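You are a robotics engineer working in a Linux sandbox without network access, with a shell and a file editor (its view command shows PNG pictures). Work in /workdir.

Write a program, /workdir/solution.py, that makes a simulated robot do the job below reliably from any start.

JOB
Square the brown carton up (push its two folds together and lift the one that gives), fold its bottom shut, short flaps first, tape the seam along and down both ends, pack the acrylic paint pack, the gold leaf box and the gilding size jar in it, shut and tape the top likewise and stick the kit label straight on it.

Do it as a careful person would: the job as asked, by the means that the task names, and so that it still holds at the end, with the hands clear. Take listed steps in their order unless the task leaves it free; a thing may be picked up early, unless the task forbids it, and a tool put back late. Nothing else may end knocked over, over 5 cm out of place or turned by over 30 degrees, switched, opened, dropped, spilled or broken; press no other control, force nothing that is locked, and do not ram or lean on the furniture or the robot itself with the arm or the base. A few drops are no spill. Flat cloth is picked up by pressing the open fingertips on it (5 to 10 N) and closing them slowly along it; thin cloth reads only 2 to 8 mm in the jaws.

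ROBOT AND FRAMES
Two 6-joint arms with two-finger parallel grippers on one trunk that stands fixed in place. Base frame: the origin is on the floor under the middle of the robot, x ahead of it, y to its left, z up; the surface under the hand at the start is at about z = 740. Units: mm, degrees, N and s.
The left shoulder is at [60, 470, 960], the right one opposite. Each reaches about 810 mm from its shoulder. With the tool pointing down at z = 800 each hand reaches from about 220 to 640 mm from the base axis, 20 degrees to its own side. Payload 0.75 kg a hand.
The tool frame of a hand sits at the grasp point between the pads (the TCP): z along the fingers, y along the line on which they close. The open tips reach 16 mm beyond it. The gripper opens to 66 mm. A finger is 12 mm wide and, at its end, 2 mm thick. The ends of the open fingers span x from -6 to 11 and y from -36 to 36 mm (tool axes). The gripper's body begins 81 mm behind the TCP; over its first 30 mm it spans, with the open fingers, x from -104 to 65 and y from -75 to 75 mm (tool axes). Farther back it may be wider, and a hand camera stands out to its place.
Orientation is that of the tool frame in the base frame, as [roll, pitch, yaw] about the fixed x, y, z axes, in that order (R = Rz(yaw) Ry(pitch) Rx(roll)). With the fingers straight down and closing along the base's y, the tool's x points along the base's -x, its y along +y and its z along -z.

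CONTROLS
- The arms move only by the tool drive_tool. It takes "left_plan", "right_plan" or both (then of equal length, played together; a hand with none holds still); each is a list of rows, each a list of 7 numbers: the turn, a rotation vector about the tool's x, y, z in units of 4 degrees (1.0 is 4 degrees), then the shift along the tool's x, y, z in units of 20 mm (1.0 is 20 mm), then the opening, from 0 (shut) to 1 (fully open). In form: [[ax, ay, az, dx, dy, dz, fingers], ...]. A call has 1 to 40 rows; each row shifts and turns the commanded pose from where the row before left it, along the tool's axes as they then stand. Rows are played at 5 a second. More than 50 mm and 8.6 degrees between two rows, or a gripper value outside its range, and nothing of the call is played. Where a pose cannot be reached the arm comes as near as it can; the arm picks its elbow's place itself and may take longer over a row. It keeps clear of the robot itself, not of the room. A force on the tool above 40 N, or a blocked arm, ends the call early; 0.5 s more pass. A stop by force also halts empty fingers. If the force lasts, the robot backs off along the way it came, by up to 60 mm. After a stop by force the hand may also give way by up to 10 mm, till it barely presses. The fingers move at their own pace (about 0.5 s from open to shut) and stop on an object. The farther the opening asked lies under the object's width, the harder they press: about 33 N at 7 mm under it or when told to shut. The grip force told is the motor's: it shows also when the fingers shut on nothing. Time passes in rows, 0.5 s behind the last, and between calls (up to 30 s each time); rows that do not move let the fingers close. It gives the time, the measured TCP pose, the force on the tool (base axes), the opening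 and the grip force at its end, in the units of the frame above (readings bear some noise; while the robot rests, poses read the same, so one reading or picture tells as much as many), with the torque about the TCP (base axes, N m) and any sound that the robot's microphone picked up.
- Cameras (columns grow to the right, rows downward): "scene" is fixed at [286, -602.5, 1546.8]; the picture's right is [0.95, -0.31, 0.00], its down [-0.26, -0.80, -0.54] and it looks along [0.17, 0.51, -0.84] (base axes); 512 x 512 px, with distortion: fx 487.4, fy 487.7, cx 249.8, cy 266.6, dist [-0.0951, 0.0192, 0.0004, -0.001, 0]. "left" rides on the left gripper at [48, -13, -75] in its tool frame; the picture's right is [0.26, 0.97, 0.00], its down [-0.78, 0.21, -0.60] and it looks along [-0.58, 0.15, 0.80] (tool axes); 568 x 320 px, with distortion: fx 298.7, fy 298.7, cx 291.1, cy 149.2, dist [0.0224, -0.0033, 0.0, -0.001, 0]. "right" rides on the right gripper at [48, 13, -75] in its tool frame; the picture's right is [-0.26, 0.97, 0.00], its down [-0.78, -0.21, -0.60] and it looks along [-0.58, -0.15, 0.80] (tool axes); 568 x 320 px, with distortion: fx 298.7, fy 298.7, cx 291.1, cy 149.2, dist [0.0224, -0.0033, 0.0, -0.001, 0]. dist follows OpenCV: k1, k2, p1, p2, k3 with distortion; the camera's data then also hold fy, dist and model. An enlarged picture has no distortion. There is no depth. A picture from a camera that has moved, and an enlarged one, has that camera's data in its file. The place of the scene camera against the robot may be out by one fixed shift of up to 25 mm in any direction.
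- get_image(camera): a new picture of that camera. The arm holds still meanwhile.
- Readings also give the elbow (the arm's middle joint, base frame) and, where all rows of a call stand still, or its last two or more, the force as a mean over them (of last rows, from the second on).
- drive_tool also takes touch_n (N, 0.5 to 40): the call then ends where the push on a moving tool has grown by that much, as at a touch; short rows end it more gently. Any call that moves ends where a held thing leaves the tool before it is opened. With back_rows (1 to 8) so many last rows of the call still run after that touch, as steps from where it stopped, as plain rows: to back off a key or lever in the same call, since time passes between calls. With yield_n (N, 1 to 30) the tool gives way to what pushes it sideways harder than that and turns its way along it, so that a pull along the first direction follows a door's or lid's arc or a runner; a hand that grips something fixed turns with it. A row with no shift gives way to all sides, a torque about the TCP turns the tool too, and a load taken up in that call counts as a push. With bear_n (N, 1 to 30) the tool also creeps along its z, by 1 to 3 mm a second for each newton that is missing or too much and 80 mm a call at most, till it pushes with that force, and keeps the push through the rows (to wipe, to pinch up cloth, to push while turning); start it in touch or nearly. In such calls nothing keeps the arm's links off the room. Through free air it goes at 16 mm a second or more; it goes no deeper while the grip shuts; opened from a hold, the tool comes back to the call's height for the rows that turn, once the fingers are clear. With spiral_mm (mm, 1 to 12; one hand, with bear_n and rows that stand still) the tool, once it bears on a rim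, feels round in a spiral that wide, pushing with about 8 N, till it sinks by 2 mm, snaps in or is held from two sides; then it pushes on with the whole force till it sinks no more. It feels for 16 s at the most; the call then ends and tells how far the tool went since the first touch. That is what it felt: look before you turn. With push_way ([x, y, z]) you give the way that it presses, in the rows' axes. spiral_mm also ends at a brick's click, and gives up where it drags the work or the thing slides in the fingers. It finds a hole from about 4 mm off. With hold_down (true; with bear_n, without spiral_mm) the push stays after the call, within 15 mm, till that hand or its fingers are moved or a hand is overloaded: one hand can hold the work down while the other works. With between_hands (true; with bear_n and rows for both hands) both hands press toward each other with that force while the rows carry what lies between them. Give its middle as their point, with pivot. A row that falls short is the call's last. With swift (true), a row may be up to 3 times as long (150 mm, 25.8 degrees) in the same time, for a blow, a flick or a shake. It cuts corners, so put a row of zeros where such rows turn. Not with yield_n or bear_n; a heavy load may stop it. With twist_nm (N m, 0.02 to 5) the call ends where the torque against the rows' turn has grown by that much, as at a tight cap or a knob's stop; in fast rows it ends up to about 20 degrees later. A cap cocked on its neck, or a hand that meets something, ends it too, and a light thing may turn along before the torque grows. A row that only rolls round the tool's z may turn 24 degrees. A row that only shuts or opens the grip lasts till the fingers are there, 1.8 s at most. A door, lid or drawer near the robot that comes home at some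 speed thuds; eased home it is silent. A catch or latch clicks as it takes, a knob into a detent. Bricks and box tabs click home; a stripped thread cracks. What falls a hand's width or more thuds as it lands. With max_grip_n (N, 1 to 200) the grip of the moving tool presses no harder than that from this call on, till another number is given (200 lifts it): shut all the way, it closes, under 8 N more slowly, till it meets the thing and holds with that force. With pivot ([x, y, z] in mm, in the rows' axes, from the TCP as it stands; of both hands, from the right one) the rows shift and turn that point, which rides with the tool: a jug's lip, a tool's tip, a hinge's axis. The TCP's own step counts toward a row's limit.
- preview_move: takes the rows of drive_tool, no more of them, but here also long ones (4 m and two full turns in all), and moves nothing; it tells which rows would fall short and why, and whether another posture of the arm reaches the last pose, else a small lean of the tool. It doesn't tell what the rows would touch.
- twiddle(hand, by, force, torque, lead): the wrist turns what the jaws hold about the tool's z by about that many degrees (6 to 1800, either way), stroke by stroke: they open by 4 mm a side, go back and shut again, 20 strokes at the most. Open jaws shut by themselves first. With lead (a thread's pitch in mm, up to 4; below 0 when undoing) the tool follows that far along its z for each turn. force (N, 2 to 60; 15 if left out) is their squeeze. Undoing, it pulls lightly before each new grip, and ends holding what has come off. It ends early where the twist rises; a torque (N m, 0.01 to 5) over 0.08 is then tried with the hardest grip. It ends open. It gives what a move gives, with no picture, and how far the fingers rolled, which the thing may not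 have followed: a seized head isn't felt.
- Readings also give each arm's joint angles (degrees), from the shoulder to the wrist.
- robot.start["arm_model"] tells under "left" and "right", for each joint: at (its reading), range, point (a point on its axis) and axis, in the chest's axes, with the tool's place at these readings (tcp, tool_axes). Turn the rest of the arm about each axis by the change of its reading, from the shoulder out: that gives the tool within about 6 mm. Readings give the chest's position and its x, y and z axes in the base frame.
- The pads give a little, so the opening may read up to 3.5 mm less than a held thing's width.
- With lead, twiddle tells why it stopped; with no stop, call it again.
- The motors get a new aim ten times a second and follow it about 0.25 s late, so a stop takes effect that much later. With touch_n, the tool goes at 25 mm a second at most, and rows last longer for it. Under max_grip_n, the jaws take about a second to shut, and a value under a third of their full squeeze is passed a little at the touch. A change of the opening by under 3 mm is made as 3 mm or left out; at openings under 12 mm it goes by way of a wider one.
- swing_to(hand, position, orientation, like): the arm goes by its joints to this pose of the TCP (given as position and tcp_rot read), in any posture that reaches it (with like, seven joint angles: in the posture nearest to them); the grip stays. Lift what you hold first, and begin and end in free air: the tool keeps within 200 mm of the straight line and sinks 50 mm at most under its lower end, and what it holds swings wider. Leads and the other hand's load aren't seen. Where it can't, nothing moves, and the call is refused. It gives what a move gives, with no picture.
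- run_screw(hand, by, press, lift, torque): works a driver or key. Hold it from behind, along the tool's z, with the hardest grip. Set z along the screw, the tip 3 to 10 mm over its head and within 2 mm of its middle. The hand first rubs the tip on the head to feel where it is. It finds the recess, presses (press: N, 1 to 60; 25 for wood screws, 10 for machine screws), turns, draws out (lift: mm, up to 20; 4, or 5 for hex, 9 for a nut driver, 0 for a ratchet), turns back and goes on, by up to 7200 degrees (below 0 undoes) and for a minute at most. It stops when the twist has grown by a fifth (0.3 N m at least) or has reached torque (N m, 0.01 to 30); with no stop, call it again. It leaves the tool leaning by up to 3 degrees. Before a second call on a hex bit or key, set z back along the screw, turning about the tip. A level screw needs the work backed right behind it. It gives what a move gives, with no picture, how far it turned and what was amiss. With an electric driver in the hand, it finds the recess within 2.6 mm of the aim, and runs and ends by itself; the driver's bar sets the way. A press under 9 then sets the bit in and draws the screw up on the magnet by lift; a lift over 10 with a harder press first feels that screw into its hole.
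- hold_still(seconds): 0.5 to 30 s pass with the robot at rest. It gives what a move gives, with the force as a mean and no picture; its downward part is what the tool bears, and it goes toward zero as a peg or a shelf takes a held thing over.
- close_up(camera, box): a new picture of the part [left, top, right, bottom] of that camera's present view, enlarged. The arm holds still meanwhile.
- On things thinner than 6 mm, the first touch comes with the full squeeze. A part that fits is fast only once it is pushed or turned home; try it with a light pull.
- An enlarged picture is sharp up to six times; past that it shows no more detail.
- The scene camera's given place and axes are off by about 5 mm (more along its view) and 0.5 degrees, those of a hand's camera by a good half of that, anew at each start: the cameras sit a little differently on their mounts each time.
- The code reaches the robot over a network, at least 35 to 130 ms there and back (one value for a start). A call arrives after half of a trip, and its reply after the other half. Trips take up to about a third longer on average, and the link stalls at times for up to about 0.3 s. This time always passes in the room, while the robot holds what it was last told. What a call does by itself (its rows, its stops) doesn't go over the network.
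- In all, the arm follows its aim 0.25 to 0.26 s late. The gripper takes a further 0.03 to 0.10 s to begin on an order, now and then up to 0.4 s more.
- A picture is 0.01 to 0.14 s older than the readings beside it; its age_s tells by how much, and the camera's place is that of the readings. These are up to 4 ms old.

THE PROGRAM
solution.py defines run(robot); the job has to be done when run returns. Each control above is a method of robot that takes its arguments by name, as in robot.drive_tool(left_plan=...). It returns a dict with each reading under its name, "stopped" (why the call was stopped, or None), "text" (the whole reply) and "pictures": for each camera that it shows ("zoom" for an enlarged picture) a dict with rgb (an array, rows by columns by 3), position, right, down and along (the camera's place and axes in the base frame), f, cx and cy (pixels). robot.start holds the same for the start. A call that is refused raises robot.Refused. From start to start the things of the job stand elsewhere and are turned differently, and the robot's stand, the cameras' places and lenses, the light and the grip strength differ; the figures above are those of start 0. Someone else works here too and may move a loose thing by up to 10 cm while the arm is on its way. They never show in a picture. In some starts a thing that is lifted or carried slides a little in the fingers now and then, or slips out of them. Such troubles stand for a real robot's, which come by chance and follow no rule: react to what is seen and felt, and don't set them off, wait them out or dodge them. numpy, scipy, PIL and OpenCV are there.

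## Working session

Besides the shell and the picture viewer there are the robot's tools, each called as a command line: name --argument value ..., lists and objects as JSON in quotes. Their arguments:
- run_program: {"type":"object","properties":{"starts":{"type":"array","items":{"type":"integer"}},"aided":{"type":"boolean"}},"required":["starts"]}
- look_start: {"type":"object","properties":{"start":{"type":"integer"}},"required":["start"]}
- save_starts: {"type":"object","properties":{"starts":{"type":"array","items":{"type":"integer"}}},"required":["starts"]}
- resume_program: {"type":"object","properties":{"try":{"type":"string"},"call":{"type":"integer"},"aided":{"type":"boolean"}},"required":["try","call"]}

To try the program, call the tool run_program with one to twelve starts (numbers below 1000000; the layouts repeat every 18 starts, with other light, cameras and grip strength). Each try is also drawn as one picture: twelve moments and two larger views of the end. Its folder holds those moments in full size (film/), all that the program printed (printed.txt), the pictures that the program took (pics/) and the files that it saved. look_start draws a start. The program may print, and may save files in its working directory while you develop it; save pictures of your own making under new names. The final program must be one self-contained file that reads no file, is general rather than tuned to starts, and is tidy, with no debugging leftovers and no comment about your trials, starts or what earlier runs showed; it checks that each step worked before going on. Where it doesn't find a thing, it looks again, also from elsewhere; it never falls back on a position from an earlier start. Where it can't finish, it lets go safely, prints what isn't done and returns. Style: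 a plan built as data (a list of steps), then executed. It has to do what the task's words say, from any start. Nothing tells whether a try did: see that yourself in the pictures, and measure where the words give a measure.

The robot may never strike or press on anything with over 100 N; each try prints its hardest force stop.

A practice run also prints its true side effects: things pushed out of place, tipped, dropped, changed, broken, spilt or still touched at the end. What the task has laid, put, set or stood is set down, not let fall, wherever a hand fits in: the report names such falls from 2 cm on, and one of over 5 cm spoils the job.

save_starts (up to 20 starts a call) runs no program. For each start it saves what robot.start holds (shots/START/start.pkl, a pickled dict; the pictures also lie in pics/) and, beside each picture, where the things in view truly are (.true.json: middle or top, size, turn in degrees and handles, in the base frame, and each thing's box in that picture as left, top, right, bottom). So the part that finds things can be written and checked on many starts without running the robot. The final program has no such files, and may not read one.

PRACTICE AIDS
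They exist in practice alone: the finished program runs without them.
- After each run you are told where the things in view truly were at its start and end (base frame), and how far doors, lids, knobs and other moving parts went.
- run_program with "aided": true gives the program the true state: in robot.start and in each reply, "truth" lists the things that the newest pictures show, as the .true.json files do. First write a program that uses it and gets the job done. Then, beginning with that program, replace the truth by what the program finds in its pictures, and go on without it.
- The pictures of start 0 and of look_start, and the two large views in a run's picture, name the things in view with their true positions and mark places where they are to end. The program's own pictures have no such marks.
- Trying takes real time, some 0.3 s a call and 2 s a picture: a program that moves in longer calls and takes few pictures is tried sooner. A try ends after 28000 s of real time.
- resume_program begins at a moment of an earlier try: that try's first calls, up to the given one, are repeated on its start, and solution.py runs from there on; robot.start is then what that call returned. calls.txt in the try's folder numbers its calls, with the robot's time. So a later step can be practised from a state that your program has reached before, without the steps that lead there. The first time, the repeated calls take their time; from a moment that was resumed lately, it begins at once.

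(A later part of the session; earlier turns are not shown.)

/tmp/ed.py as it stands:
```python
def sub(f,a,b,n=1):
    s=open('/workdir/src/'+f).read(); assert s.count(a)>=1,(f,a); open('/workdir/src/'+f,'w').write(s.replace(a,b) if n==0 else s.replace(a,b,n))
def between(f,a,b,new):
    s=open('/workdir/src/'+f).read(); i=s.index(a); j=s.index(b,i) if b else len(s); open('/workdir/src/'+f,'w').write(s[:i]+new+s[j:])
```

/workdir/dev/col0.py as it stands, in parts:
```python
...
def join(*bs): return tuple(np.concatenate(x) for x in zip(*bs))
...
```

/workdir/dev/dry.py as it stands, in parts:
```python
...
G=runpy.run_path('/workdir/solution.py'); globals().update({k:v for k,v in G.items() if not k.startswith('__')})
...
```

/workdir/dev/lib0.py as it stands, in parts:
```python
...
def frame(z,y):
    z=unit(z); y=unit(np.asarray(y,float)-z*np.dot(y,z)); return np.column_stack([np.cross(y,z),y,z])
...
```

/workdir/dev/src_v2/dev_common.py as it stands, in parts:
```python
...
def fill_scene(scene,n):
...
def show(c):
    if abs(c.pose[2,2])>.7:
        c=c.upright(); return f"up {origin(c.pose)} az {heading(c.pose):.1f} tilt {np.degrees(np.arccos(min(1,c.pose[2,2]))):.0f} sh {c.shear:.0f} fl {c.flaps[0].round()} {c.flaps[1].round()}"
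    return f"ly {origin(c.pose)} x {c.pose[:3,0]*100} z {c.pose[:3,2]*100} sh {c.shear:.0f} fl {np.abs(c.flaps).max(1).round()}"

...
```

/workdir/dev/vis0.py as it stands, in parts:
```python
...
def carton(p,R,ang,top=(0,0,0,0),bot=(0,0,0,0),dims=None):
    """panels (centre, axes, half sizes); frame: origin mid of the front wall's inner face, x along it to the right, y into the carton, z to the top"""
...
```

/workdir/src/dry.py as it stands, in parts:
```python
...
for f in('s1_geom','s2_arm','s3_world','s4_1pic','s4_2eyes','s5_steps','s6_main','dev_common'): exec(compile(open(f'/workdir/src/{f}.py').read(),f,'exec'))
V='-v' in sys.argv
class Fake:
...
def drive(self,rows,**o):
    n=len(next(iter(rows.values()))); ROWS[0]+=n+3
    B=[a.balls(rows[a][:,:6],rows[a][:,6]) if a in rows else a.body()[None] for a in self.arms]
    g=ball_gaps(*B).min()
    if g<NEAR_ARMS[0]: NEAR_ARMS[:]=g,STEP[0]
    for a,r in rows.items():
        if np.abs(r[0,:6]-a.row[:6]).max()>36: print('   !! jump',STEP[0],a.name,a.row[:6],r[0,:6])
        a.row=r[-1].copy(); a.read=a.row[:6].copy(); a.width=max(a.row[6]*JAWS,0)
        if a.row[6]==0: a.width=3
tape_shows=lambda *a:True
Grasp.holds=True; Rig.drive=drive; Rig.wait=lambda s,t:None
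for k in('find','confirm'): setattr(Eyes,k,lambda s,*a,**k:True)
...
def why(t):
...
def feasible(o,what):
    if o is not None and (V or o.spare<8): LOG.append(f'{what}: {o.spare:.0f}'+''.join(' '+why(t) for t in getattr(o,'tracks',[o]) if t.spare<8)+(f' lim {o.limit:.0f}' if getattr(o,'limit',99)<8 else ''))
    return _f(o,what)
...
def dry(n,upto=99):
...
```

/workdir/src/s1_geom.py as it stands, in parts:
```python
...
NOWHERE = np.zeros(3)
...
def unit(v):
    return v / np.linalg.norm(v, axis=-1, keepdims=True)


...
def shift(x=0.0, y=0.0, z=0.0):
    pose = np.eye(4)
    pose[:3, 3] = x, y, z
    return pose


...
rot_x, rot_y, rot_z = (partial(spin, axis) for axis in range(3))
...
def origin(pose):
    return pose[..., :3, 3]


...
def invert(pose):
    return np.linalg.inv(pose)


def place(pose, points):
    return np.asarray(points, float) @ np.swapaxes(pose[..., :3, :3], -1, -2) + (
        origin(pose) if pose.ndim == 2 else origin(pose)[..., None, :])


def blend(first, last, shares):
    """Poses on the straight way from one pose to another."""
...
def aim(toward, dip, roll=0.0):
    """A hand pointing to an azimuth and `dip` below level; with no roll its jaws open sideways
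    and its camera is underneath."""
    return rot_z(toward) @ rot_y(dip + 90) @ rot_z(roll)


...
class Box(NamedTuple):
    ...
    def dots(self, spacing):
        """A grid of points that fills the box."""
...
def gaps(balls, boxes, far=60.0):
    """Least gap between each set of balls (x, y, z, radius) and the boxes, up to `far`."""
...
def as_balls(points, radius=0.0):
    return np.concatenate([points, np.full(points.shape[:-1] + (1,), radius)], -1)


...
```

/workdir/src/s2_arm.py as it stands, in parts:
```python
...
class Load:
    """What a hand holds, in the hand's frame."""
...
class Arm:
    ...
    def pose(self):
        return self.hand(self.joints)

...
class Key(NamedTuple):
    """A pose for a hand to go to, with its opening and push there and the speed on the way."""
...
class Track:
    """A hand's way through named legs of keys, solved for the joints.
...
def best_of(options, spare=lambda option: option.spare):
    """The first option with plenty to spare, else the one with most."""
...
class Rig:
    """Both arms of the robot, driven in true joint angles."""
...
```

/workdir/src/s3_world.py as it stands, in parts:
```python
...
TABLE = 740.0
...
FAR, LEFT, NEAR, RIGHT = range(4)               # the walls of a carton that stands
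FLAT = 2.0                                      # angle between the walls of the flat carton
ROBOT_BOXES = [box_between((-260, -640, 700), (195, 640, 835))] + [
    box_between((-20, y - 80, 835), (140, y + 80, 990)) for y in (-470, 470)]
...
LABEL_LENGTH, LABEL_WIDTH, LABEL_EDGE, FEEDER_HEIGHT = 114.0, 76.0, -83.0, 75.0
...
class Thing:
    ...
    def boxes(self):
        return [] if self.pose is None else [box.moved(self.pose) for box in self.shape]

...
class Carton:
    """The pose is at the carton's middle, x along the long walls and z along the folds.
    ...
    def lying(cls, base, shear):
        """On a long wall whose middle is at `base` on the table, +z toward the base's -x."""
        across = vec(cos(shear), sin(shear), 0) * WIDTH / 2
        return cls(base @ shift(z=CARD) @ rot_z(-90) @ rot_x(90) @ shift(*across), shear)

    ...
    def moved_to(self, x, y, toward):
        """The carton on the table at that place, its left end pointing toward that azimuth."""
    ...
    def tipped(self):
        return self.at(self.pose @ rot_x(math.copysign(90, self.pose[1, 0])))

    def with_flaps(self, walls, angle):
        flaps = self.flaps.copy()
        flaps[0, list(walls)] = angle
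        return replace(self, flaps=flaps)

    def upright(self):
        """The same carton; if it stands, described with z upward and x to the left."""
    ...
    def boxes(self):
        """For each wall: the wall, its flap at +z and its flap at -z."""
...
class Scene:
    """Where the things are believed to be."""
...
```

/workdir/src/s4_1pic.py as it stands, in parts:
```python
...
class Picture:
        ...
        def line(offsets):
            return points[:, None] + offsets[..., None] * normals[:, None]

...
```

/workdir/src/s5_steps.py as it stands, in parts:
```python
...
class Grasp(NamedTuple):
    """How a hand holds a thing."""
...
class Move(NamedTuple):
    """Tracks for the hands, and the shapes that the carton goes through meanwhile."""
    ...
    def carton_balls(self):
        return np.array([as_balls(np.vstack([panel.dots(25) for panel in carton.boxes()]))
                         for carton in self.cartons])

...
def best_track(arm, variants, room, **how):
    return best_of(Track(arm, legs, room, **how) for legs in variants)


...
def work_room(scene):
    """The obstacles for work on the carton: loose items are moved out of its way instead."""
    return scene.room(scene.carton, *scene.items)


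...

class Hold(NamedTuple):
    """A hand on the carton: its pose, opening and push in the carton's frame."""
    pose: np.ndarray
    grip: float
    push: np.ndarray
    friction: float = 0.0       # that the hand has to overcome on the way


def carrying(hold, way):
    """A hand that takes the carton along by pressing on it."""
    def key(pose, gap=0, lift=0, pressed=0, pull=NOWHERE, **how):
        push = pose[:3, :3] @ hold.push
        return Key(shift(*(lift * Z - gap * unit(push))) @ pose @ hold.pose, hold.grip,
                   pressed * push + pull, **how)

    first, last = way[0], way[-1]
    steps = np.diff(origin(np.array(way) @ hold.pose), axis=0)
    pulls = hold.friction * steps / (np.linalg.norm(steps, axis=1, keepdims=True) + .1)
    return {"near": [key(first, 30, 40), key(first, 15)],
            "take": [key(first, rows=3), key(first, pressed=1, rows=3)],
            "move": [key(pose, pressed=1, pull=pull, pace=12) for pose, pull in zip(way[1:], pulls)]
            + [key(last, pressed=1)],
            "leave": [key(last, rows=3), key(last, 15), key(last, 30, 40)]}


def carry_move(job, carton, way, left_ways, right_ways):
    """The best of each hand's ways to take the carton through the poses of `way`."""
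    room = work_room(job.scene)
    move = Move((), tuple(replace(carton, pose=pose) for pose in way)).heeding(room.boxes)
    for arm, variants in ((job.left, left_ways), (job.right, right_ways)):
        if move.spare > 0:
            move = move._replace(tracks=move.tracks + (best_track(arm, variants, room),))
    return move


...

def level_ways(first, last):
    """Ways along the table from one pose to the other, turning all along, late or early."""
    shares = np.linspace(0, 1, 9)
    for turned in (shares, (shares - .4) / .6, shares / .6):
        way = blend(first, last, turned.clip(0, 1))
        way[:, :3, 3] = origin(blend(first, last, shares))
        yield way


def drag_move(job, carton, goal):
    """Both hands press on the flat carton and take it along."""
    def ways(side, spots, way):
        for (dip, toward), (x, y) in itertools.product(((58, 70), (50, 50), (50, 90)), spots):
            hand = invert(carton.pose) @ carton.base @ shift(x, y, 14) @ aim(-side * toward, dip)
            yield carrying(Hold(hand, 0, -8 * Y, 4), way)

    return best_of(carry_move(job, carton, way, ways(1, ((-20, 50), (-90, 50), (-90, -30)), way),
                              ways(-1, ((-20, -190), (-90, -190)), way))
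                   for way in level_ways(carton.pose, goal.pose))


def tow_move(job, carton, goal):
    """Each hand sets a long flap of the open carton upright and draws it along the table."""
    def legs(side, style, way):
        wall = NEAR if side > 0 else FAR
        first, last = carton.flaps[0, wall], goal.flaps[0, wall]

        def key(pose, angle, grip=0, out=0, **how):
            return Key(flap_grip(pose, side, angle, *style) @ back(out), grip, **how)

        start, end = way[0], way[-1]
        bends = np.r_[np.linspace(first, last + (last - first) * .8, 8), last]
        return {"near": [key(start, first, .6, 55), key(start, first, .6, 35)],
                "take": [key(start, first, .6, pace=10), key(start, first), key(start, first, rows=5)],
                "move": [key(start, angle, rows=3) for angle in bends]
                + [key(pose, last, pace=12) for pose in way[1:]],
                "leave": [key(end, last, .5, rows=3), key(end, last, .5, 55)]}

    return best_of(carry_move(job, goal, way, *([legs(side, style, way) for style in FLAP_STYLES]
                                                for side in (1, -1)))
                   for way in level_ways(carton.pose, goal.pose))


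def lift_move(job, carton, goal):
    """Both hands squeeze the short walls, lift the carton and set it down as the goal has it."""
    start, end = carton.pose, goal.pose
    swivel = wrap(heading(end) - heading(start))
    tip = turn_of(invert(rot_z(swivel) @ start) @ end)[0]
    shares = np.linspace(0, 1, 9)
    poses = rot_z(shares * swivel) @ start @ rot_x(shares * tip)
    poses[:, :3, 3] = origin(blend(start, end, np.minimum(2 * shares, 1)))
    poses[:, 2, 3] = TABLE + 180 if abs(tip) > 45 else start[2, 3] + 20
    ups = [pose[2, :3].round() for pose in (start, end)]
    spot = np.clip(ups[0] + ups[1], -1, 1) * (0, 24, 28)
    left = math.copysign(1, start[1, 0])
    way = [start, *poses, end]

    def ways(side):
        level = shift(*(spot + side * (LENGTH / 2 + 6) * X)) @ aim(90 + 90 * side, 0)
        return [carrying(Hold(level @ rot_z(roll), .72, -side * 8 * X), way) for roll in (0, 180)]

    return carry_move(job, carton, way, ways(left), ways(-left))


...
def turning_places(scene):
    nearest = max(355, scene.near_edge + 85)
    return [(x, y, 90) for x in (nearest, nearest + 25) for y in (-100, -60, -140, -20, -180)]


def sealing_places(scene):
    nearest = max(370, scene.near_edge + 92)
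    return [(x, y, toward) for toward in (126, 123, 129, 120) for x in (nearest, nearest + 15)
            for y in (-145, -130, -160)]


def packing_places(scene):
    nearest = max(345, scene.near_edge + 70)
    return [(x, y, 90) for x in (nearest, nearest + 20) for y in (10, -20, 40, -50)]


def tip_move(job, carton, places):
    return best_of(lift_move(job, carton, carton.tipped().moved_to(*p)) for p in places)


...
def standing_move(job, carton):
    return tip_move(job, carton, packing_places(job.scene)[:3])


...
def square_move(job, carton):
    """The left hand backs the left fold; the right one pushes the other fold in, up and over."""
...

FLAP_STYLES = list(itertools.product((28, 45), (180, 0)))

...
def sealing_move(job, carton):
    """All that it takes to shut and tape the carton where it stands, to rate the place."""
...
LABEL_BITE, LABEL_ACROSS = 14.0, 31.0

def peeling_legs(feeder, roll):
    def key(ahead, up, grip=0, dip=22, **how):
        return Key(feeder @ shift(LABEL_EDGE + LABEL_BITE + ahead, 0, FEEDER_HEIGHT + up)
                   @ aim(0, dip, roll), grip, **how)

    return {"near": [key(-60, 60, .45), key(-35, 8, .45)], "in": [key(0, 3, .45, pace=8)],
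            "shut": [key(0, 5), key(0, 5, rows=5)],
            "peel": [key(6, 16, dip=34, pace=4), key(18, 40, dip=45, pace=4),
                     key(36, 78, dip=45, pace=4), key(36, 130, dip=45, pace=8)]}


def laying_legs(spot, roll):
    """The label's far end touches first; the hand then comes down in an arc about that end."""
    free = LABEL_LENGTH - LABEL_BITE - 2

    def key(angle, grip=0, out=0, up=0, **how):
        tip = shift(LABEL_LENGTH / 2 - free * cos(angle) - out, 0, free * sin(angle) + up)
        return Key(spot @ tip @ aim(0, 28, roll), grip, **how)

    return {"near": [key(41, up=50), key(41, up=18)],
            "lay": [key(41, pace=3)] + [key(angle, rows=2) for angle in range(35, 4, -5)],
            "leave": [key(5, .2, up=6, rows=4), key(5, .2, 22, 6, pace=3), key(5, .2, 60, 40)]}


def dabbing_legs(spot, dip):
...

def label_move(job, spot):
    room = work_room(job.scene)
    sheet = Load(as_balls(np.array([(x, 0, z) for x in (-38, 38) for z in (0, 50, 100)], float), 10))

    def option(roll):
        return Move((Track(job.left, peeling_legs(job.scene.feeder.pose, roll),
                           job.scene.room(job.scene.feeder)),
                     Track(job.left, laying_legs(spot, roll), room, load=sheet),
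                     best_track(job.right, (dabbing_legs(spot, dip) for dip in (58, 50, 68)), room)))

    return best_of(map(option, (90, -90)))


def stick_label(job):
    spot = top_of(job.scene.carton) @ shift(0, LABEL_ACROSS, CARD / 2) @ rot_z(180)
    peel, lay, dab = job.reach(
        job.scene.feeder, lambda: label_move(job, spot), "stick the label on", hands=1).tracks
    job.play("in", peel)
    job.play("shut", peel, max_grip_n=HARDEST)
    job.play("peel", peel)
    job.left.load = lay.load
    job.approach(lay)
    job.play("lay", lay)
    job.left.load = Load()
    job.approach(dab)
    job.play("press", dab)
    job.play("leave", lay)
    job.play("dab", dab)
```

```bash
cd /workdir/src; export OMP_NUM_THREADS=1 OPENBLAS_NUM_THREADS=1; (timeout 560 python dry.py 0,1,2,3,4,5,6,7,8 > /tmp/d1.txt 2>&1 &  timeout 560 python dry.py 9,10,11,12,13,14,15,16,17 > /tmp/d2.txt 2>&1; wait); cut -c1-420 /tmp/d1.txt /tmp/d2.txt
```

```text
0 FAIL lay it on its side no room or reach to turn the carton ['square the carton: 8 lim 8', 'turn the carton: 8 r:q5=115@leave lim 8', 'turn the carton: 8 r:q5=115@leave', 'turn the carton: -1 l:box[-32   0 768]ball21@near']
1 FAIL draw it over for taping no room or reach to shut and tape the carton ['square the carton: 4 l:q2=62@take lim 4', 'square the carton: 5 l:q2=62@take', 'turn the carton: 5 r:q2=60@leave lim 5', 'turn the carton: 7 r:q2=60@leave', 'pack the acrylic paint pack: 3 l:box[447  10 792]ball22@open', 'pack the gold leaf box: 3 l:box[370  48 761]ball46@open', 'pack the gilding size jar: 5 l:box[370  48 761]ball34@open', 
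2 FAIL lay it on its side no room or reach to turn the carton ['square the carton: 0 lim 0', 'square the carton: 0 lim 0', 'turn the carton: 4 l:box[-32   0 768]ball23@take r:q5=116@leave', 'turn the carton: 4 l:box[-32   0 768]ball23@take r:q5=116@leave', 'turn the carton: -0 lim -0']
3 FAIL lay it on its side no room or reach to turn the carton ['square the carton: 8 lim 8', 'turn the carton: 8 r:q5=115@leave lim 8', 'turn the carton: 8 r:q5=115@leave', 'turn the carton: -1 l:box[-32   0 768]ball21@near']
4 FAIL lay it on its side no room or reach to turn the carton ['square the carton: 7 l:q2=60@take lim 8', 'square the carton: 7 l:q2=60@take', 'turn the carton: 8 r:q5=115@leave lim 8', 'turn the carton: 8 r:q5=115@leave', 'turn the carton: -1 l:box[-32   0 768]ball21@near']
5 FAIL lay it on its side no room or reach to turn the carton ['square the carton: 2 lim 2', 'turn the carton: 4 r:box[ 569 -372  769]ball23@leave', 'turn the carton: 4 r:box[ 569 -372  769]ball23@leave', 'turn the carton: -7 l:box[-32   0 768]ball21@near']
6 FAIL lay it on its side no room or reach to turn the carton ['square the carton: 8 lim 8', 'turn the carton: 8 r:q5=115@leave lim 8', 'turn the carton: 8 r:q5=115@leave', 'turn the carton: -1 l:box[-32   0 768]ball21@near']
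7 FAIL lay the flat carton ready no room or reach to square the carton ['square the carton: -1 r:box[ 423 -375  769]ball43@lift']
8 FAIL lay it on its side no room or reach to turn the carton ['square the carton: 8 lim 8', 'turn the carton: 8 r:q5=115@leave lim 8', 'turn the carton: 8 r:q5=115@leave', 'turn the carton: -1 l:box[-32   0 768]ball21@near']
9 FAIL stick the label on no room or reach to stick the label on ['square the carton: 4 l:q2=63@take lim 8', 'square the carton: 4 l:q2=63@take', 'turn the carton: 8 r:q2=59@leave lim 8', 'turn the carton: 8 r:q2=59@leave', 'turn the carton: 1 l:box[-32   0 768]ball21@near', 'turn the carton: 1 l:box[-32   0 768]ball21@near', 'pack the acrylic paint pack: 3 l:box[427  10 792]ball22@open', 'pack the gold leaf box: 3 l
10 FAIL lay it on its side no room or reach to turn the carton ['square the carton: 8 lim 8', 'turn the carton: 8 r:q5=115@leave lim 8', 'turn the carton: 8 r:q5=115@leave', 'turn the carton: -1 l:box[-32   0 768]ball21@near']
11 FAIL lay the flat carton ready no room or reach to square the carton ['square the carton: -0 lim -0']
12 FAIL pack the acrylic paint pack no room or reach to pack the acrylic paint pack ['square the carton: 8 l:q2=59@take lim 8', 'square the carton: 8 l:q2=59@take', 'turn the carton: 8 r:q2=59@leave lim 8', 'turn the carton: 8 r:q2=59@leave', 'turn the carton: 1 l:box[-32   0 768]ball21@near', 'set the gold leaf box aside: 7 l:box[434 -85 866]ball14@lift', 'turn the carton: 1 l:box[-32   0 768]ball21@near', 'pack the
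13 FAIL lay it on its side no room or reach to turn the carton ['square the carton: 8 lim 8', 'turn the carton: 8 r:q5=115@leave lim 8', 'turn the carton: 8 r:q5=115@leave', 'turn the carton: -1 l:box[-32   0 768]ball21@near']
14 FAIL lay the flat carton ready no room or reach to square the carton ['square the carton: -0 lim -0']
15 FAIL lay it on its side no room or reach to turn the carton ['square the carton: 8 l:q2=59@take lim 8', 'square the carton: 8 l:q2=59@take', 'turn the carton: 8 r:q5=115@leave lim 8', 'turn the carton: 8 r:q5=115@leave', 'turn the carton: -1 l:box[-32   0 768]ball21@near']
16 ok 46s sim 799s arms -16 (tape the top) [(377, -120, -90)] ['square the carton: 7 lim 7', 'turn the carton: 7 r:q2=60@leave lim 8', 'turn the carton: 7 r:q2=60@leave', 'turn the carton: 3 l:box[-32   0 768]ball21@near r:q5=115@near', 'turn the carton: 3 l:box[-32   0 768]ball21@near r:q5=115@near', 'pack the acrylic paint pack: 3 l:box[429  10 792]ball22@down', 'pack the gold leaf box: 3 l:box[352  48 761]ball46@o
17 FAIL lay it on its side no room or reach to turn the carton ['square the carton: 4 l:box[-32   0 768]ball14@take lim 8', 'square the carton: 4 l:box[-32   0 768]ball14@take', 'turn the carton: 8 r:q5=115@leave lim 8', 'turn the carton: 8 r:q5=115@leave', 'turn the carton: -1 l:box[-32   0 768]ball21@near']
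```

```bash
cd /workdir/src; export OMP_NUM_THREADS=1 OPENBLAS_NUM_THREADS=1; python - <<'P'
exec(open('/tmp/ed.py').read())
sub('s5_steps.py','''        return [carrying(Hold(level @ rot_z(roll), .72, -side * 8 * X), way) for roll in (0, 180)]
''','''        return (carrying(Hold(level @ rot_y(lean) @ rot_z(roll), .72, -side * 8 * X), way)
                for lean in (0, 14, -14) for roll in (0, 180))
''')
P
cat > /tmp/dall.sh <<'E'
cd /workdir/src; export OMP_NUM_THREADS=1 OPENBLAS_NUM_THREADS=1
(timeout 560 python dry.py ${1:-0,1,2,3,4,5,6,7,8} > /tmp/d1.txt 2>&1 &  timeout 560 python dry.py ${2:-9,10,11,12,13,14,15,16,17} > /tmp/d2.txt 2>&1; wait); cat /tmp/d1.txt /tmp/d2.txt
E
chmod +x /tmp/dall.sh
python - <<'P'
exec(open('/tmp/ed.py').read())
sub('dry.py',"if o is not None and (V or o.spare<8): LOG.append(f'{what}: {o.spare:.0f}'+''.join(' '+why(t) for t in getattr(o,'tracks',[o]) if t.spare<8)+(f' lim {o.limit:.0f}' if getattr(o,'limit',99)<8 else ''))",
"""if o is not None and (V or o.spare<THR):
        m=f'{STEP[0][:9]}/{what[:6]}: {o.spare:.0f}'+''.join(' '+why(t) for t in getattr(o,'tracks',[o]) if t.spare<THR)+(f' lim {o.limit:.0f}' if getattr(o,'limit',99)<THR else '')
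        if m not in LOG and not (m.startswith('pack') and o.spare>2.5 and not V): LOG.append(m)""")
sub('dry.py',"V='-v' in sys.argv","V='-v' in sys.argv; THR=12 if V else 5.5")
P
/tmp/dall.sh
```

```text
0 ok 50s sim 839s arms -16 (tape the top) [(375, -140, -90)] []
1 FAIL draw it over for taping no room or reach to shut and tape the carton ['draw it o/shut a: -0 r:q3=22@near']
2 FAIL lay it on its side no room or reach to turn the carton ['lay the f/square: 0 lim 0', 'square th/square: 0 lim 0', 'lay it on/turn t: -0 lim -0']
3 FAIL lay it on its side no room or reach to set the acrylic paint pack aside ['lay it on/turn t: 5 l:box[559 110 777]ball24@move']
4 ok 50s sim 829s arms -16 (tape the top) [(413, -160, -90)] []
5 ok 45s sim 807s arms -16 (tape the top) [(370, -120, -90)] []
6 FAIL pack the gilding size jar no room or reach to pack the gilding size jar ['pack the /pack t: -1 l:box[248  10 875]ball23@open']
7 FAIL draw it over for taping no room or reach to shut and tape the carton ['draw it o/shut a: -5 l:box[ 60 470 912]ball6@near']
8 FAIL pack the gilding size jar no room or reach to pack the gilding size jar ['pack the /pack t: -1 l:box[248  10 875]ball23@open']
9 FAIL stick the label on no room or reach to stick the label on ['lay the f/square: 4 l:q2=63@take', 'stick the/stick : -inf l:reach']
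10 ok 54s sim 818s arms -16 (tape the top) [(413, -100, -90)] []
11 FAIL lay the flat carton ready no room or reach to square the carton ['lay the f/square: -0 lim -0']
12 FAIL pack the acrylic paint pack no room or reach to pack the acrylic paint pack ['pack the /pack t: -2 l:q3=20@leave']
13 ok 40s sim 832s arms -16 (tape the top) [(375, -160, -90)] []
14 FAIL lay the flat carton ready no room or reach to square the carton ['lay the f/square: -0 lim -0']
15 ok 47s sim 834s arms -16 (tape the top) [(377, -200, -90)] ['stick the/stick : 4 l:box[ 432 -115  792]ball22@near']
16 ok 45s sim 802s arms -16 (tape the top) [(377, -120, -90)] []
17 ok 52s sim 805s arms -16 (tape the top) [(395, -160, -90)] ['lay the f/square: 4 l:box[-32   0 768]ball14@take', 'lay it on/turn t: 3 l:box[561 139 777]ball24@leave']
```

```bash
cd /workdir/src; export OMP_NUM_THREADS=1 OPENBLAS_NUM_THREADS=1; cat > /tmp/lay.py <<'P'
import sys; sys.argv=sys.argv[:1]
exec(open('/workdir/src/dry.py').read())
ims=[]
for n in range(18):
    s=Scene(); fill_scene(s,n)
    im=np.full((330,520,3),255,np.uint8)
    px=lambda p:np.c_[(520-p[:,1])*.4,(950-p[:,0])*.4].astype(np.int32)
    for b,c in [(s.table,(255,220,200))]+[(b,(150,150,150)) for b in ROBOT_BOXES]+[(b,c) for t,c in zip([s.carton,s.gun,s.feeder,s.leaflet,*s.items],[(60,120,180),(0,0,255),(0,0,0),(200,0,200),(0,160,0),(0,200,255),(120,120,120)]) for b in t.boxes()]:
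        cv2.fillConvexPoly(im,cv2.convexHull(px(b.dots(20))),c)
    for x in(300,400,500,600): cv2.line(im,(0,int((950-x)*.4)),(520,int((950-x)*.4)),(180,180,180),1)
    for y in(-400,-200,0,200): cv2.line(im,(int((520-y)*.4),0),(int((520-y)*.4),330),(180,180,180),1)
    cv2.putText(im,f'{n} e{s.near_edge}',(5,25),0,.8,(0,0,0),2); ims.append(im)
cv2.imwrite('/workdir/v/lay.png',np.vstack([np.hstack(ims[i:i+4]+[ims[0]*0]*(4-len(ims[i:i+4]))) for i in range(0,18,4)]))
P
python /tmp/lay.py
```

```text
(no output)
```

View /workdir/v/lay.png

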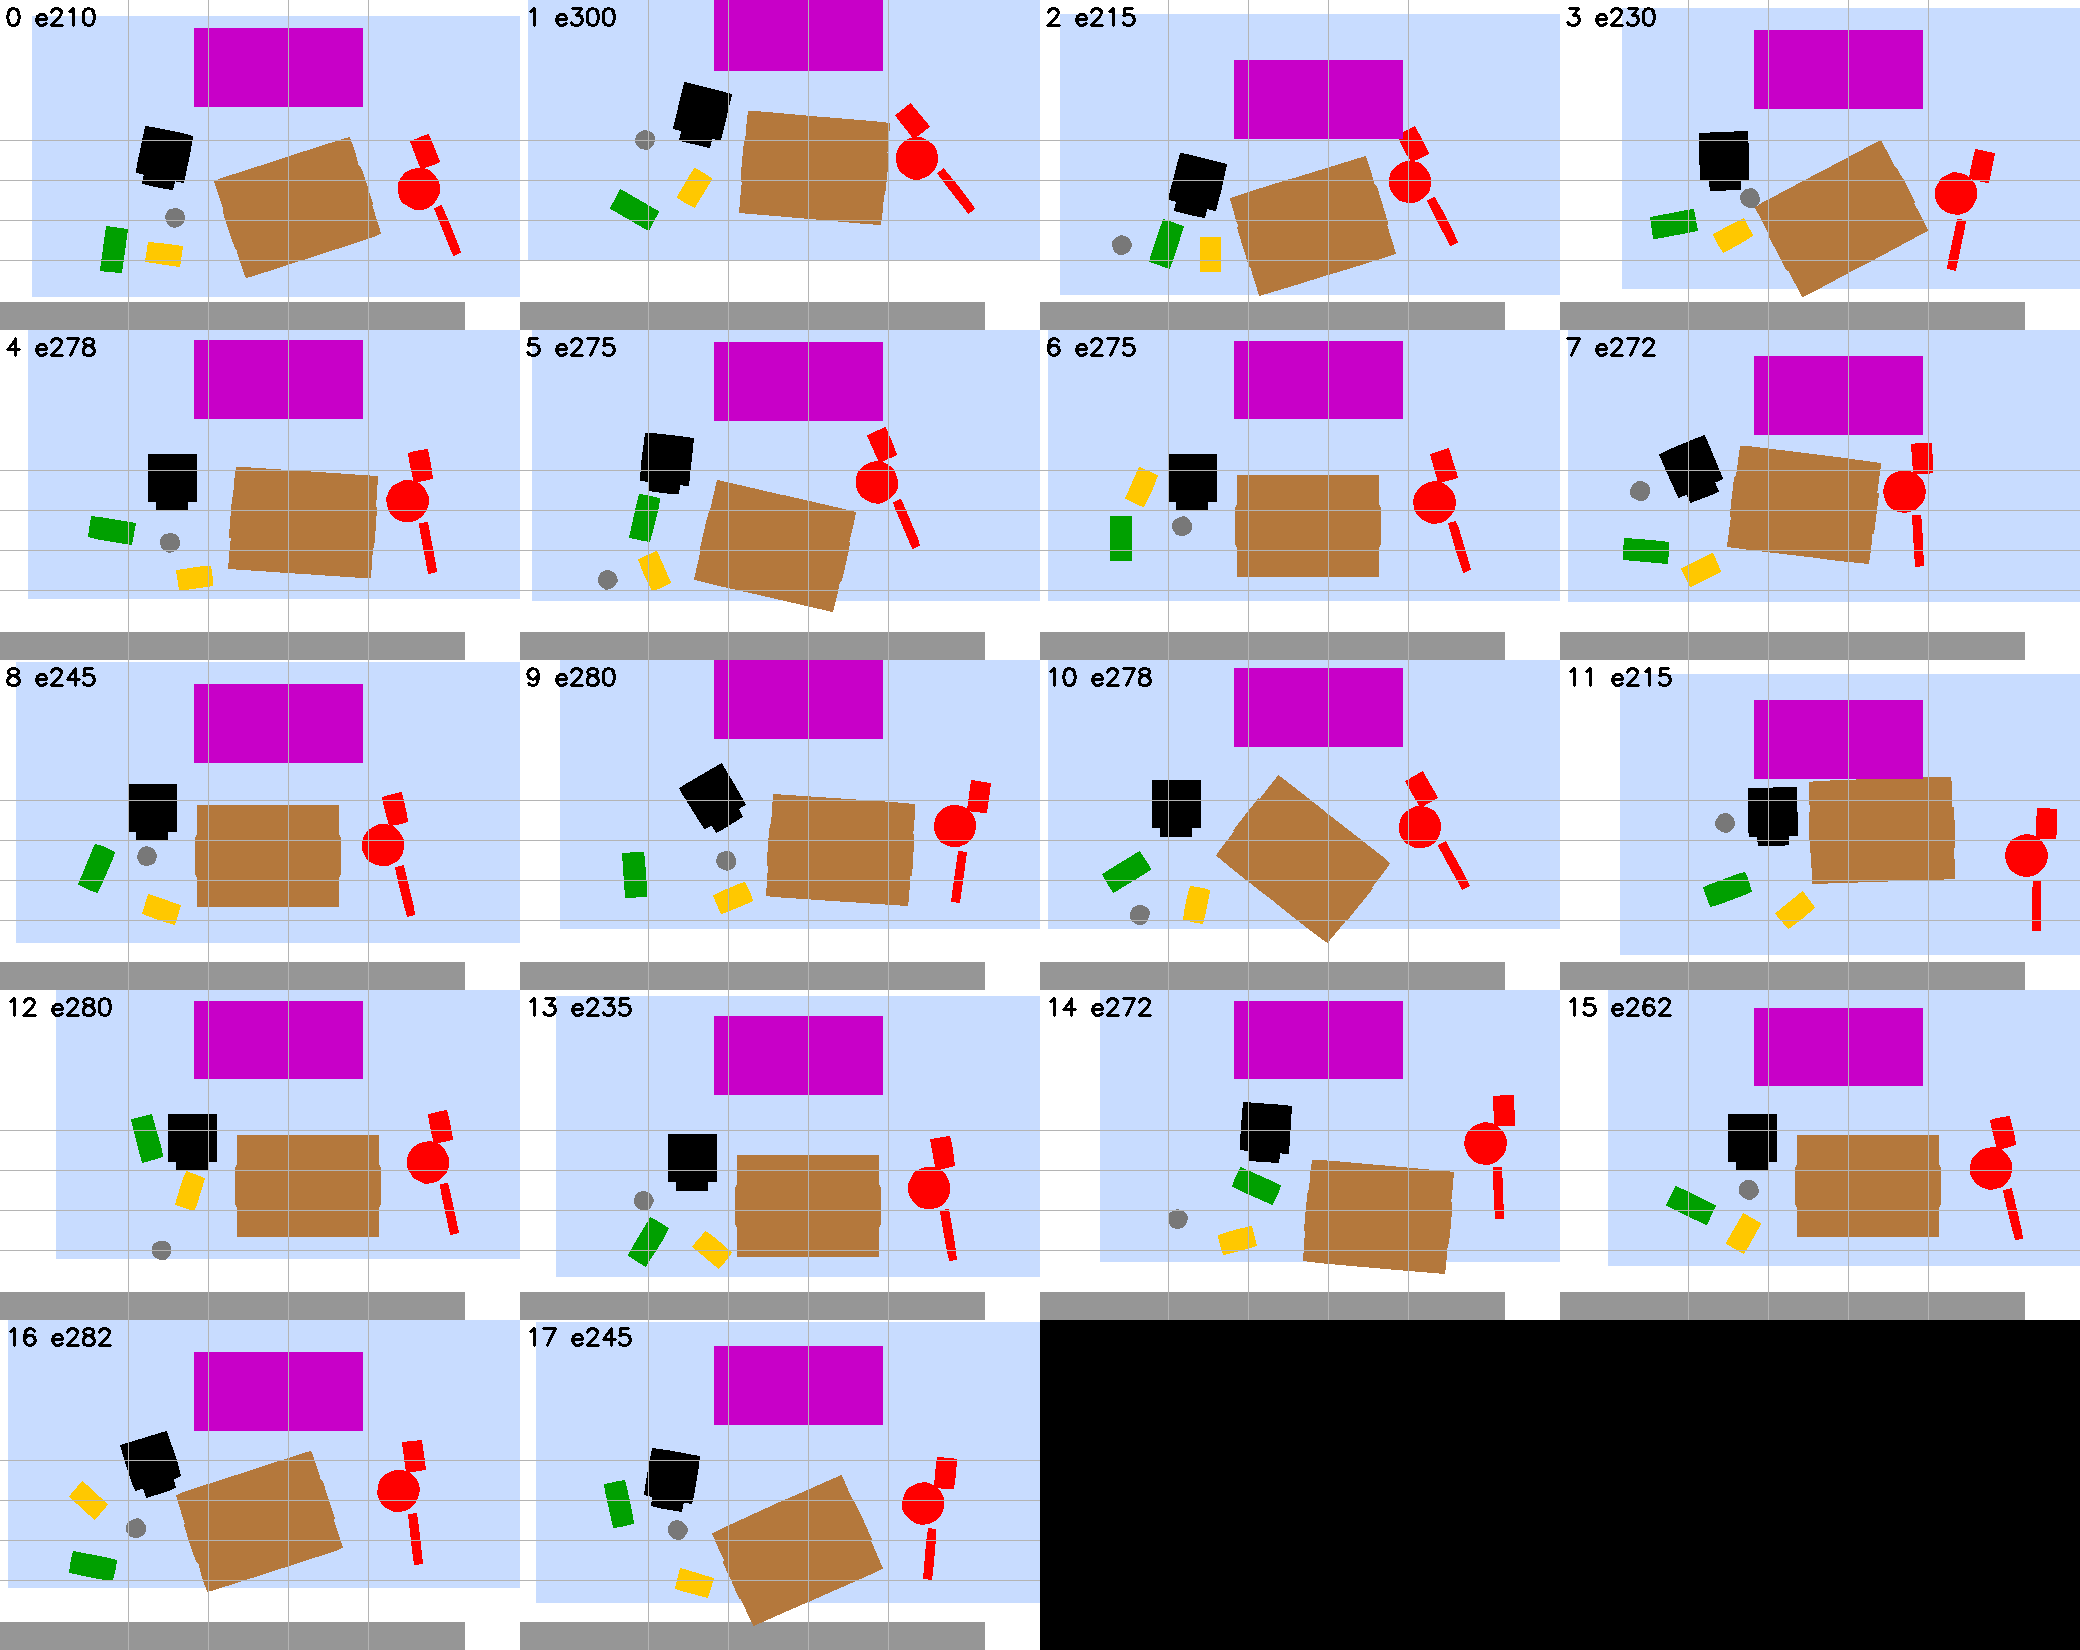

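```bash
cd /workdir/src; export OMP_NUM_THREADS=1 OPENBLAS_NUM_THREADS=1; cat > /tmp/w1.py <<'P'
import sys; A=sys.argv[1:]; sys.argv=sys.argv[:1]
exec(open('/workdir/src/dry.py').read())
def whym(m,boxes):
    s=f'{m.spare:.0f} '+' '.join(why(t) for t in m.tracks if t.spare<8)
    if m.limit<8 and m.cartons:
        B=m.carton_balls(); G=np.array([gaps(B,[b]) for b in boxes]); k,i=np.unravel_index(G.argmin(),G.shape); s+=f' lim box{origin(boxes[k].pose).round()} at {i} gap {G.min():.0f}'
    return s
P
cat > /tmp/w2.py <<'P'
exec(open('/tmp/w1.py').read())
for n in (2,11,14):
    job=dry(n,1); bx=work_room(job.scene).boxes; print(job.scene.feeder.pose[:2,3],job.scene.gun.pose[:2,3])
    for x,y,a in ((350,-120,0),(375,-140,0),(375,-180,0),(375,-220,0),(350,-200,12),(350,-100,12)):
        c=Carton.lying(shift(x,y,TABLE)@rot_z(a),FLAT)
        print(x,y,a,'| sq',whym(square_move(job,c),bx),'| tip',whym(tip_move(job,Carton.lying(c.base,90),sealing_places(job.scene)[:2]),bx),'| drag',whym(drag_move(job,job.scene.carton,c),bx))
P
python /tmp/w2.py
```

```text
2 ok 0s sim 0s arms 99 () [] []
[495.2 125.7] [ 467.  -430.5]
350 -120 0 | sq 6 l:box[470 132 815]ball21@leave | tip 12  | drag -9  lim box[ 495. -405.  769.] at 7 gap -8
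375 -140 0 | sq -3 l:box[495 126 777]ball21@leave | tip 12  | drag -10  lim box[ 495. -405.  769.] at 7 gap -9
375 -180 0 | sq -5 r:box[ 397 -486  769]ball39@down | tip 12  | drag -10  lim box[ 495. -405.  769.] at 5 gap -9
375 -220 0 | sq -17 r:box[ 397 -486  769]ball46@near | tip 12  | drag -10  lim box[ 495. -405.  769.] at 4 gap -9
350 -200 12 | sq -19 l:q4=-110@leave r:box[ 397 -486  769]ball36@down | tip -2 l:q6=174@leave | drag -10  lim box[ 495. -405.  769.] at 5 gap -9
350 -100 12 | sq -2  lim box[-32.   0. 768.] at 4 gap -3 | tip -2 l:q6=174@leave | drag 9 
11 ok 0s sim 0s arms 99 () [] []
[570.  -11.5] [ 424.3 -655.4]
350 -120 0 | sq 11  | tip 12  | drag -8 l:q2=75@take lim box[570. -12. 777.] at 4 gap -7
375 -140 0 | sq 2  lim box[544. -12. 815.] at 3 gap 1 | tip 11  | drag -8 l:q2=75@take lim box[570. -12. 777.] at 5 gap -7
375 -180 0 | sq -1  lim box[544. -12. 815.] at 4 gap 0 | tip 11  | drag -8 l:q2=75@take
375 -220 0 | sq -1  lim box[544. -12. 815.] at 4 gap 0 | tip 12  | drag -8 l:q2=75@take
350 -200 12 | sq -2  lim box[-32.   0. 768.] at 4 gap -3 | tip -2 l:q6=174@leave | drag -8 l:q2=75@take
350 -100 12 | sq -2  lim box[-32.   0. 768.] at 4 gap -3 | tip -2 l:q6=174@leave | drag -8 l:q2=75@take lim box[570. -12. 777.] at 4 gap -8
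14 ok 0s sim 0s arms 99 () [] []
[604.9 -44.8] [ 529.9 -605.3]
350 -120 0 | sq 11  | tip 12  | drag -1 l:q2=68@take
375 -140 0 | sq 11  | tip 12  | drag -1 l:q2=68@take
375 -180 0 | sq 11  | tip 12  | drag -1 l:q2=68@take
375 -220 0 | sq 9  | tip 12  | drag -1 l:q2=68@take
350 -200 12 | sq -2  lim box[-32.   0. 768.] at 4 gap -3 | tip -2 l:q6=174@leave | drag -1 l:q2=68@take
350 -100 12 | sq -2  lim box[-32.   0. 768.] at 4 gap -3 | tip -2 l:q6=174@leave | drag -1 l:q2=68@take
```

```bash
cd /workdir/src; export OMP_NUM_THREADS=1 OPENBLAS_NUM_THREADS=1; python - <<'P'
exec(open('/tmp/ed.py').read())
between('s5_steps.py','def level_ways','def tow_move','''def level_ways(first, last):
    """Ways along the table from one pose to the other; the turn and the sideways shift each come
    all along, late or early."""
    shares = np.linspace(0, 1, 9)
    timings = [timing.clip(0, 1) for timing in (shares, (shares - .4) / .6, shares / .6)]
    for sideways, turned in itertools.product(timings, timings):
        way = blend(first, last, turned)
        way[:, :3, 3] = origin(first) + np.c_[shares, sideways, shares] * (origin(last) - origin(first))
        yield way


def drag_move(job, carton, goal):
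    """Both hands press on the flat carton and take it along."""
    def ways(side, spots, way):
        for (dip, toward), (x, y) in itertools.product(((58, 70), (50, 50), (50, 90), (38, 65)), spots):
            hand = invert(carton.pose) @ carton.base @ shift(x, y, 14) @ aim(-side * toward, dip)
            yield carrying(Hold(hand, 0, -8 * Y, 4), way)

    return best_of(carry_move(job, carton, way, ways(1, ((-20, 50), (-90, 50), (-90, -30), (-100, 80)), way),
                              ways(-1, ((-20, -190), (-90, -190)), way))
                   for way in level_ways(carton.pose, goal.pose))


''')
sub('s5_steps.py','''def peeling_legs(feeder, roll):
    def key(ahead, up, grip=0, dip=22, **how):
        return Key(feeder @ shift(LABEL_EDGE + LABEL_BITE + ahead, 0, FEEDER_HEIGHT + up)
                   @ aim(0, dip, roll), grip, **how)
''','''def peeling_legs(feeder, pinch):
    def key(ahead, up, grip=0, dip=22, **how):
        return Key(feeder @ shift(LABEL_EDGE + LABEL_BITE + ahead, 0, FEEDER_HEIGHT + up)
                   @ rot_y(dip) @ pinch, grip, **how)
''')
sub('s5_steps.py','def laying_legs(spot, roll):','def laying_legs(spot, pinch):')
sub('s5_steps.py','return Key(spot @ tip @ aim(0, 28, roll), grip, **how)','return Key(spot @ tip @ rot_y(28) @ pinch, grip, **how)')
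between('s5_steps.py','def label_move','def stick_label','''def label_move(job, spot):
    room = work_room(job.scene)
    sheet = np.array([(x, y, 0) for x in (0, 50, 100) for y in (-38, 38)], float)
    dab = best_track(job.right, (dabbing_legs(spot, dip) for dip in (58, 50, 68)), room)

    def option(pinch):
        return Move((Track(job.left, peeling_legs(job.scene.feeder.pose, pinch), job.scene.room(job.scene.feeder)),
                     Track(job.left, laying_legs(spot, pinch), room,
                           load=Load(as_balls(place(invert(pinch), sheet), 10))), dab))

    return best_of(option(aim(skew, 0, roll)) for skew in (0, -15, 15, -30, -45) for roll in (90, -90))


''')
sub('dry.py',"if g<NEAR_ARMS[0]: NEAR_ARMS[:]=g,STEP[0]","if g<NEAR_ARMS[0]: NEAR_ARMS[:]=g,STEP[0]+'/'+LEG[0]")
sub('dry.py',"Grasp.holds=True;","""LEG=['']; _pl=Rig.play
def _play(s,*l,**o): LEG[0]=l[0].name+l[0].arm.name[0]; _pl(s,*l,**o); LEG[0]+='+'
Rig.play=_play
Grasp.holds=True;""")
P
cat > /tmp/w2.py <<'P'
exec(open('/tmp/w1.py').read())
job=dry(2,6); bx=work_room(job.scene).boxes; c=job.scene.carton; print(show(c))
for p in turning_places(job.scene)[:5]:
    g=c.tipped().moved_to(*p); print(p,whym(lift_move(job,c,g),bx),'|',whym(standing_move(job,g.upright()),bx))
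for n in (1,7):
    job=dry(n,13); bx=work_room(job.scene).boxes; c=job.scene.carton; print(show(c))
    for p in sealing_places(job.scene)[:4]:
        g=c.with_flaps((NEAR,FAR),-8).moved_to(*p); print(p,whym(tow_move(job,c,g),bx),'|',whym(sealing_move(job,g.upright()),bx))
dry(0)
P
python /tmp/w2.py
```

```text
2 ok 24s sim 210s arms 30 (fold the long bottom flaps/foldl) [(335, -100, -90)] ['lay the f/square: 0 lim 0', 'square th/square: 0 lim 0']
up [ 385.  -160.   866.5] az 129.0 tilt 0 sh 90 fl [90. 90. 90. 90.] [0. 0. 0. 0.]
(355, -100, 90) -12 l:box[470 132 815]ball13@move | -0  lim box[470. 132. 815.] at 10 gap 1
(355, -60, 90) -5 l:box[470 132 815]ball40@move | -0  lim box[470. 132. 815.] at 10 gap 1
(355, -140, 90) -10 l:box[470 132 815]ball29@move | -0  lim box[470. 132. 815.] at 10 gap 1
(355, -20, 90) 3 l:box[495 126 777]ball24@move r:box[ 495 -405  769]ball6@leave | -0  lim box[470. 132. 815.] at 10 gap 1
(355, -180, 90) -10 l:box[470 132 815]ball30@move | -0  lim box[470. 132. 815.] at 10 gap 1
1 ok 93s sim 495s arms -15 (tape the bottom/finishr) [(415, -120, -90)] []
up [370.   10.  792.2] az 90.0 tilt 0 sh 90 fl [-32. -32. -32. -32.] [90. 90. 90. 90.]
(392, -145, 126) -inf r:reach | 2 r:q2=65@in r:q2=60@finish
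(392, -130, 126) -inf r:reach | -4 r:q3=18@near
(392, -160, 126) -inf r:reach | 5 r:q3=27@near
(407, -145, 126) -inf r:reach | -inf r:reach
7 ok 48s sim 529s arms -15 (tape the bottom/finishr) [(387, -40, -78)] []
up [345.   40.  792.2] az 90.0 tilt 0 sh 90 fl [-32. -32. -32. -32.] [90. 90. 90. 90.]
(370, -145, 126) 7 r:q3=29@leave | 7 r:q2=60@finish
(370, -130, 126) 1 l:q6=83@move r:q2=66@leave | 2 r:q2=65@finish
(370, -160, 126) 11  | 8 
(385, -145, 126) -5 l:box[ 60 470 912]ball6@near | 7 r:q3=29@near r:q2=60@finish
0 ok 67s sim 839s arms -16 (tape the top/finishr) [(375, -140, -90)] []
```

```bash
cd /workdir/src; export OMP_NUM_THREADS=1 OPENBLAS_NUM_THREADS=1; python - <<'P'
exec(open('/tmp/ed.py').read())
between('s5_steps.py','class Hold(','def carry_move','''class Hold(NamedTuple):
    """A hand on the carton: its pose (or one for each stage), opening and push in the carton's frame."""
    pose: np.ndarray
    grip: float
    push: np.ndarray
    friction: float = 0.0       # that the hand has to overcome on the way


def carrying(hold, way):
    """A hand that takes the carton along by pressing on it."""
    hands, pushes = way @ hold.pose, way[:, :3, :3] @ hold.push

    def key(stage, gap=0, lift=0, pressed=0, pull=NOWHERE, **how):
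        return Key(shift(*(lift * Z - gap * unit(pushes[stage]))) @ hands[stage], hold.grip,
                   pressed * pushes[stage] + pull, **how)

    steps = np.diff(origin(hands), axis=0)
    pulls = hold.friction * steps / (np.linalg.norm(steps, axis=1, keepdims=True) + .1)
    return {"near": [key(0, 30, 40), key(0, 15)],
            "take": [key(0, rows=3), key(0, pressed=1, rows=3)],
            "move": [key(stage, pressed=1, pull=pull, pace=12) for stage, pull in enumerate(pulls, 1)]
            + [key(-1, pressed=1)],
            "leave": [key(-1, rows=3), key(-1, 15), key(-1, 30, 40)]}


''')
sub('s5_steps.py','    way = [start, *poses, end]\n','    way = np.array([start, *poses, end])\n')
sub('s5_steps.py','''        return (carrying(Hold(level @ rot_y(lean) @ rot_z(roll), .72, -side * 8 * X), way)
                for lean in (0, 14, -14) for roll in (0, 180))
''','''        for *leans, roll in itertools.product((0, 16, -16), (0, 16, -16), (0, 180)):
            hands = level @ rot_y(np.interp(np.r_[0, shares, 1], (0, 1), leans)) @ rot_z(roll)
            yield carrying(Hold(hands, .72, -side * 8 * X), way)
''')
sub('s5_steps.py','FLAP_STYLES = list(itertools.product((28, 45), (180, 0)))','FLAP_STYLES = list(itertools.product((28, 45, 60), (180, 0)))')
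sub('s5_steps.py','''    nearest = max(370, scene.near_edge + 92)
    return [(x, y, toward) for toward in (126, 123, 129, 120) for x in (nearest, nearest + 15)
''','''    nearest = max(370, scene.near_edge + 80)
    return [(x, y, toward) for toward in (126, 123, 129, 120) for x in (nearest, nearest + 15)
''')
sub('s5_steps.py','''    return [(x, y, 90) for x in (nearest, nearest + 25) for y in (-100, -60, -140, -20, -180)]''',
'''    return [(x, y, toward) for toward in (90, 102) for x in (nearest, nearest + 25)
            for y in (-100, -60, -140, -20, -180)]''')
sub('s5_steps.py','packing_places(job.scene)[:3]','packing_places(job.scene)[:4]')
P
/tmp/dall.sh 1,2,3,7,6 8,9,11,12,14
```

```text
1 ok 105s sim 789s arms -16 (tape the top/finishr) [(415, -120, -90)] []
2 FAIL lay it on its side no room or reach to turn the carton ['lay the f/square: 4 lim 4', 'lay it on/turn t: -0 lim -0']
3 FAIL lay it on its side no room or reach to set the acrylic paint pack aside []
7 ok 81s sim 780s arms -16 (tape the top/finishr) [(387, -40, -78)] []
6 FAIL pack the gilding size jar no room or reach to pack the gilding size jar ['pack the /pack t: -1 l:box[248  10 875]ball23@open']
8 FAIL pack the gilding size jar no room or reach to pack the gilding size jar ['pack the /pack t: -1 l:box[248  10 875]ball23@open']
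9 FAIL stick the label on no room or reach to stick the label on ['stick the/stick : -7 l:box[ 432 -115  792]ball7@near']
11 ok 82s sim 797s arms -16 (tape the top/finishr) [(375, -200, -102)] ['lay the f/square: 1 l:q2=66@take']
12 FAIL pack the acrylic paint pack no room or reach to pack the acrylic paint pack ['pack the /pack t: -2 l:q3=20@leave']
14 FAIL lay the flat carton ready no room or reach to set the acrylic paint pack aside ['lay the f/set th: -2 l:q2=69@in']
```

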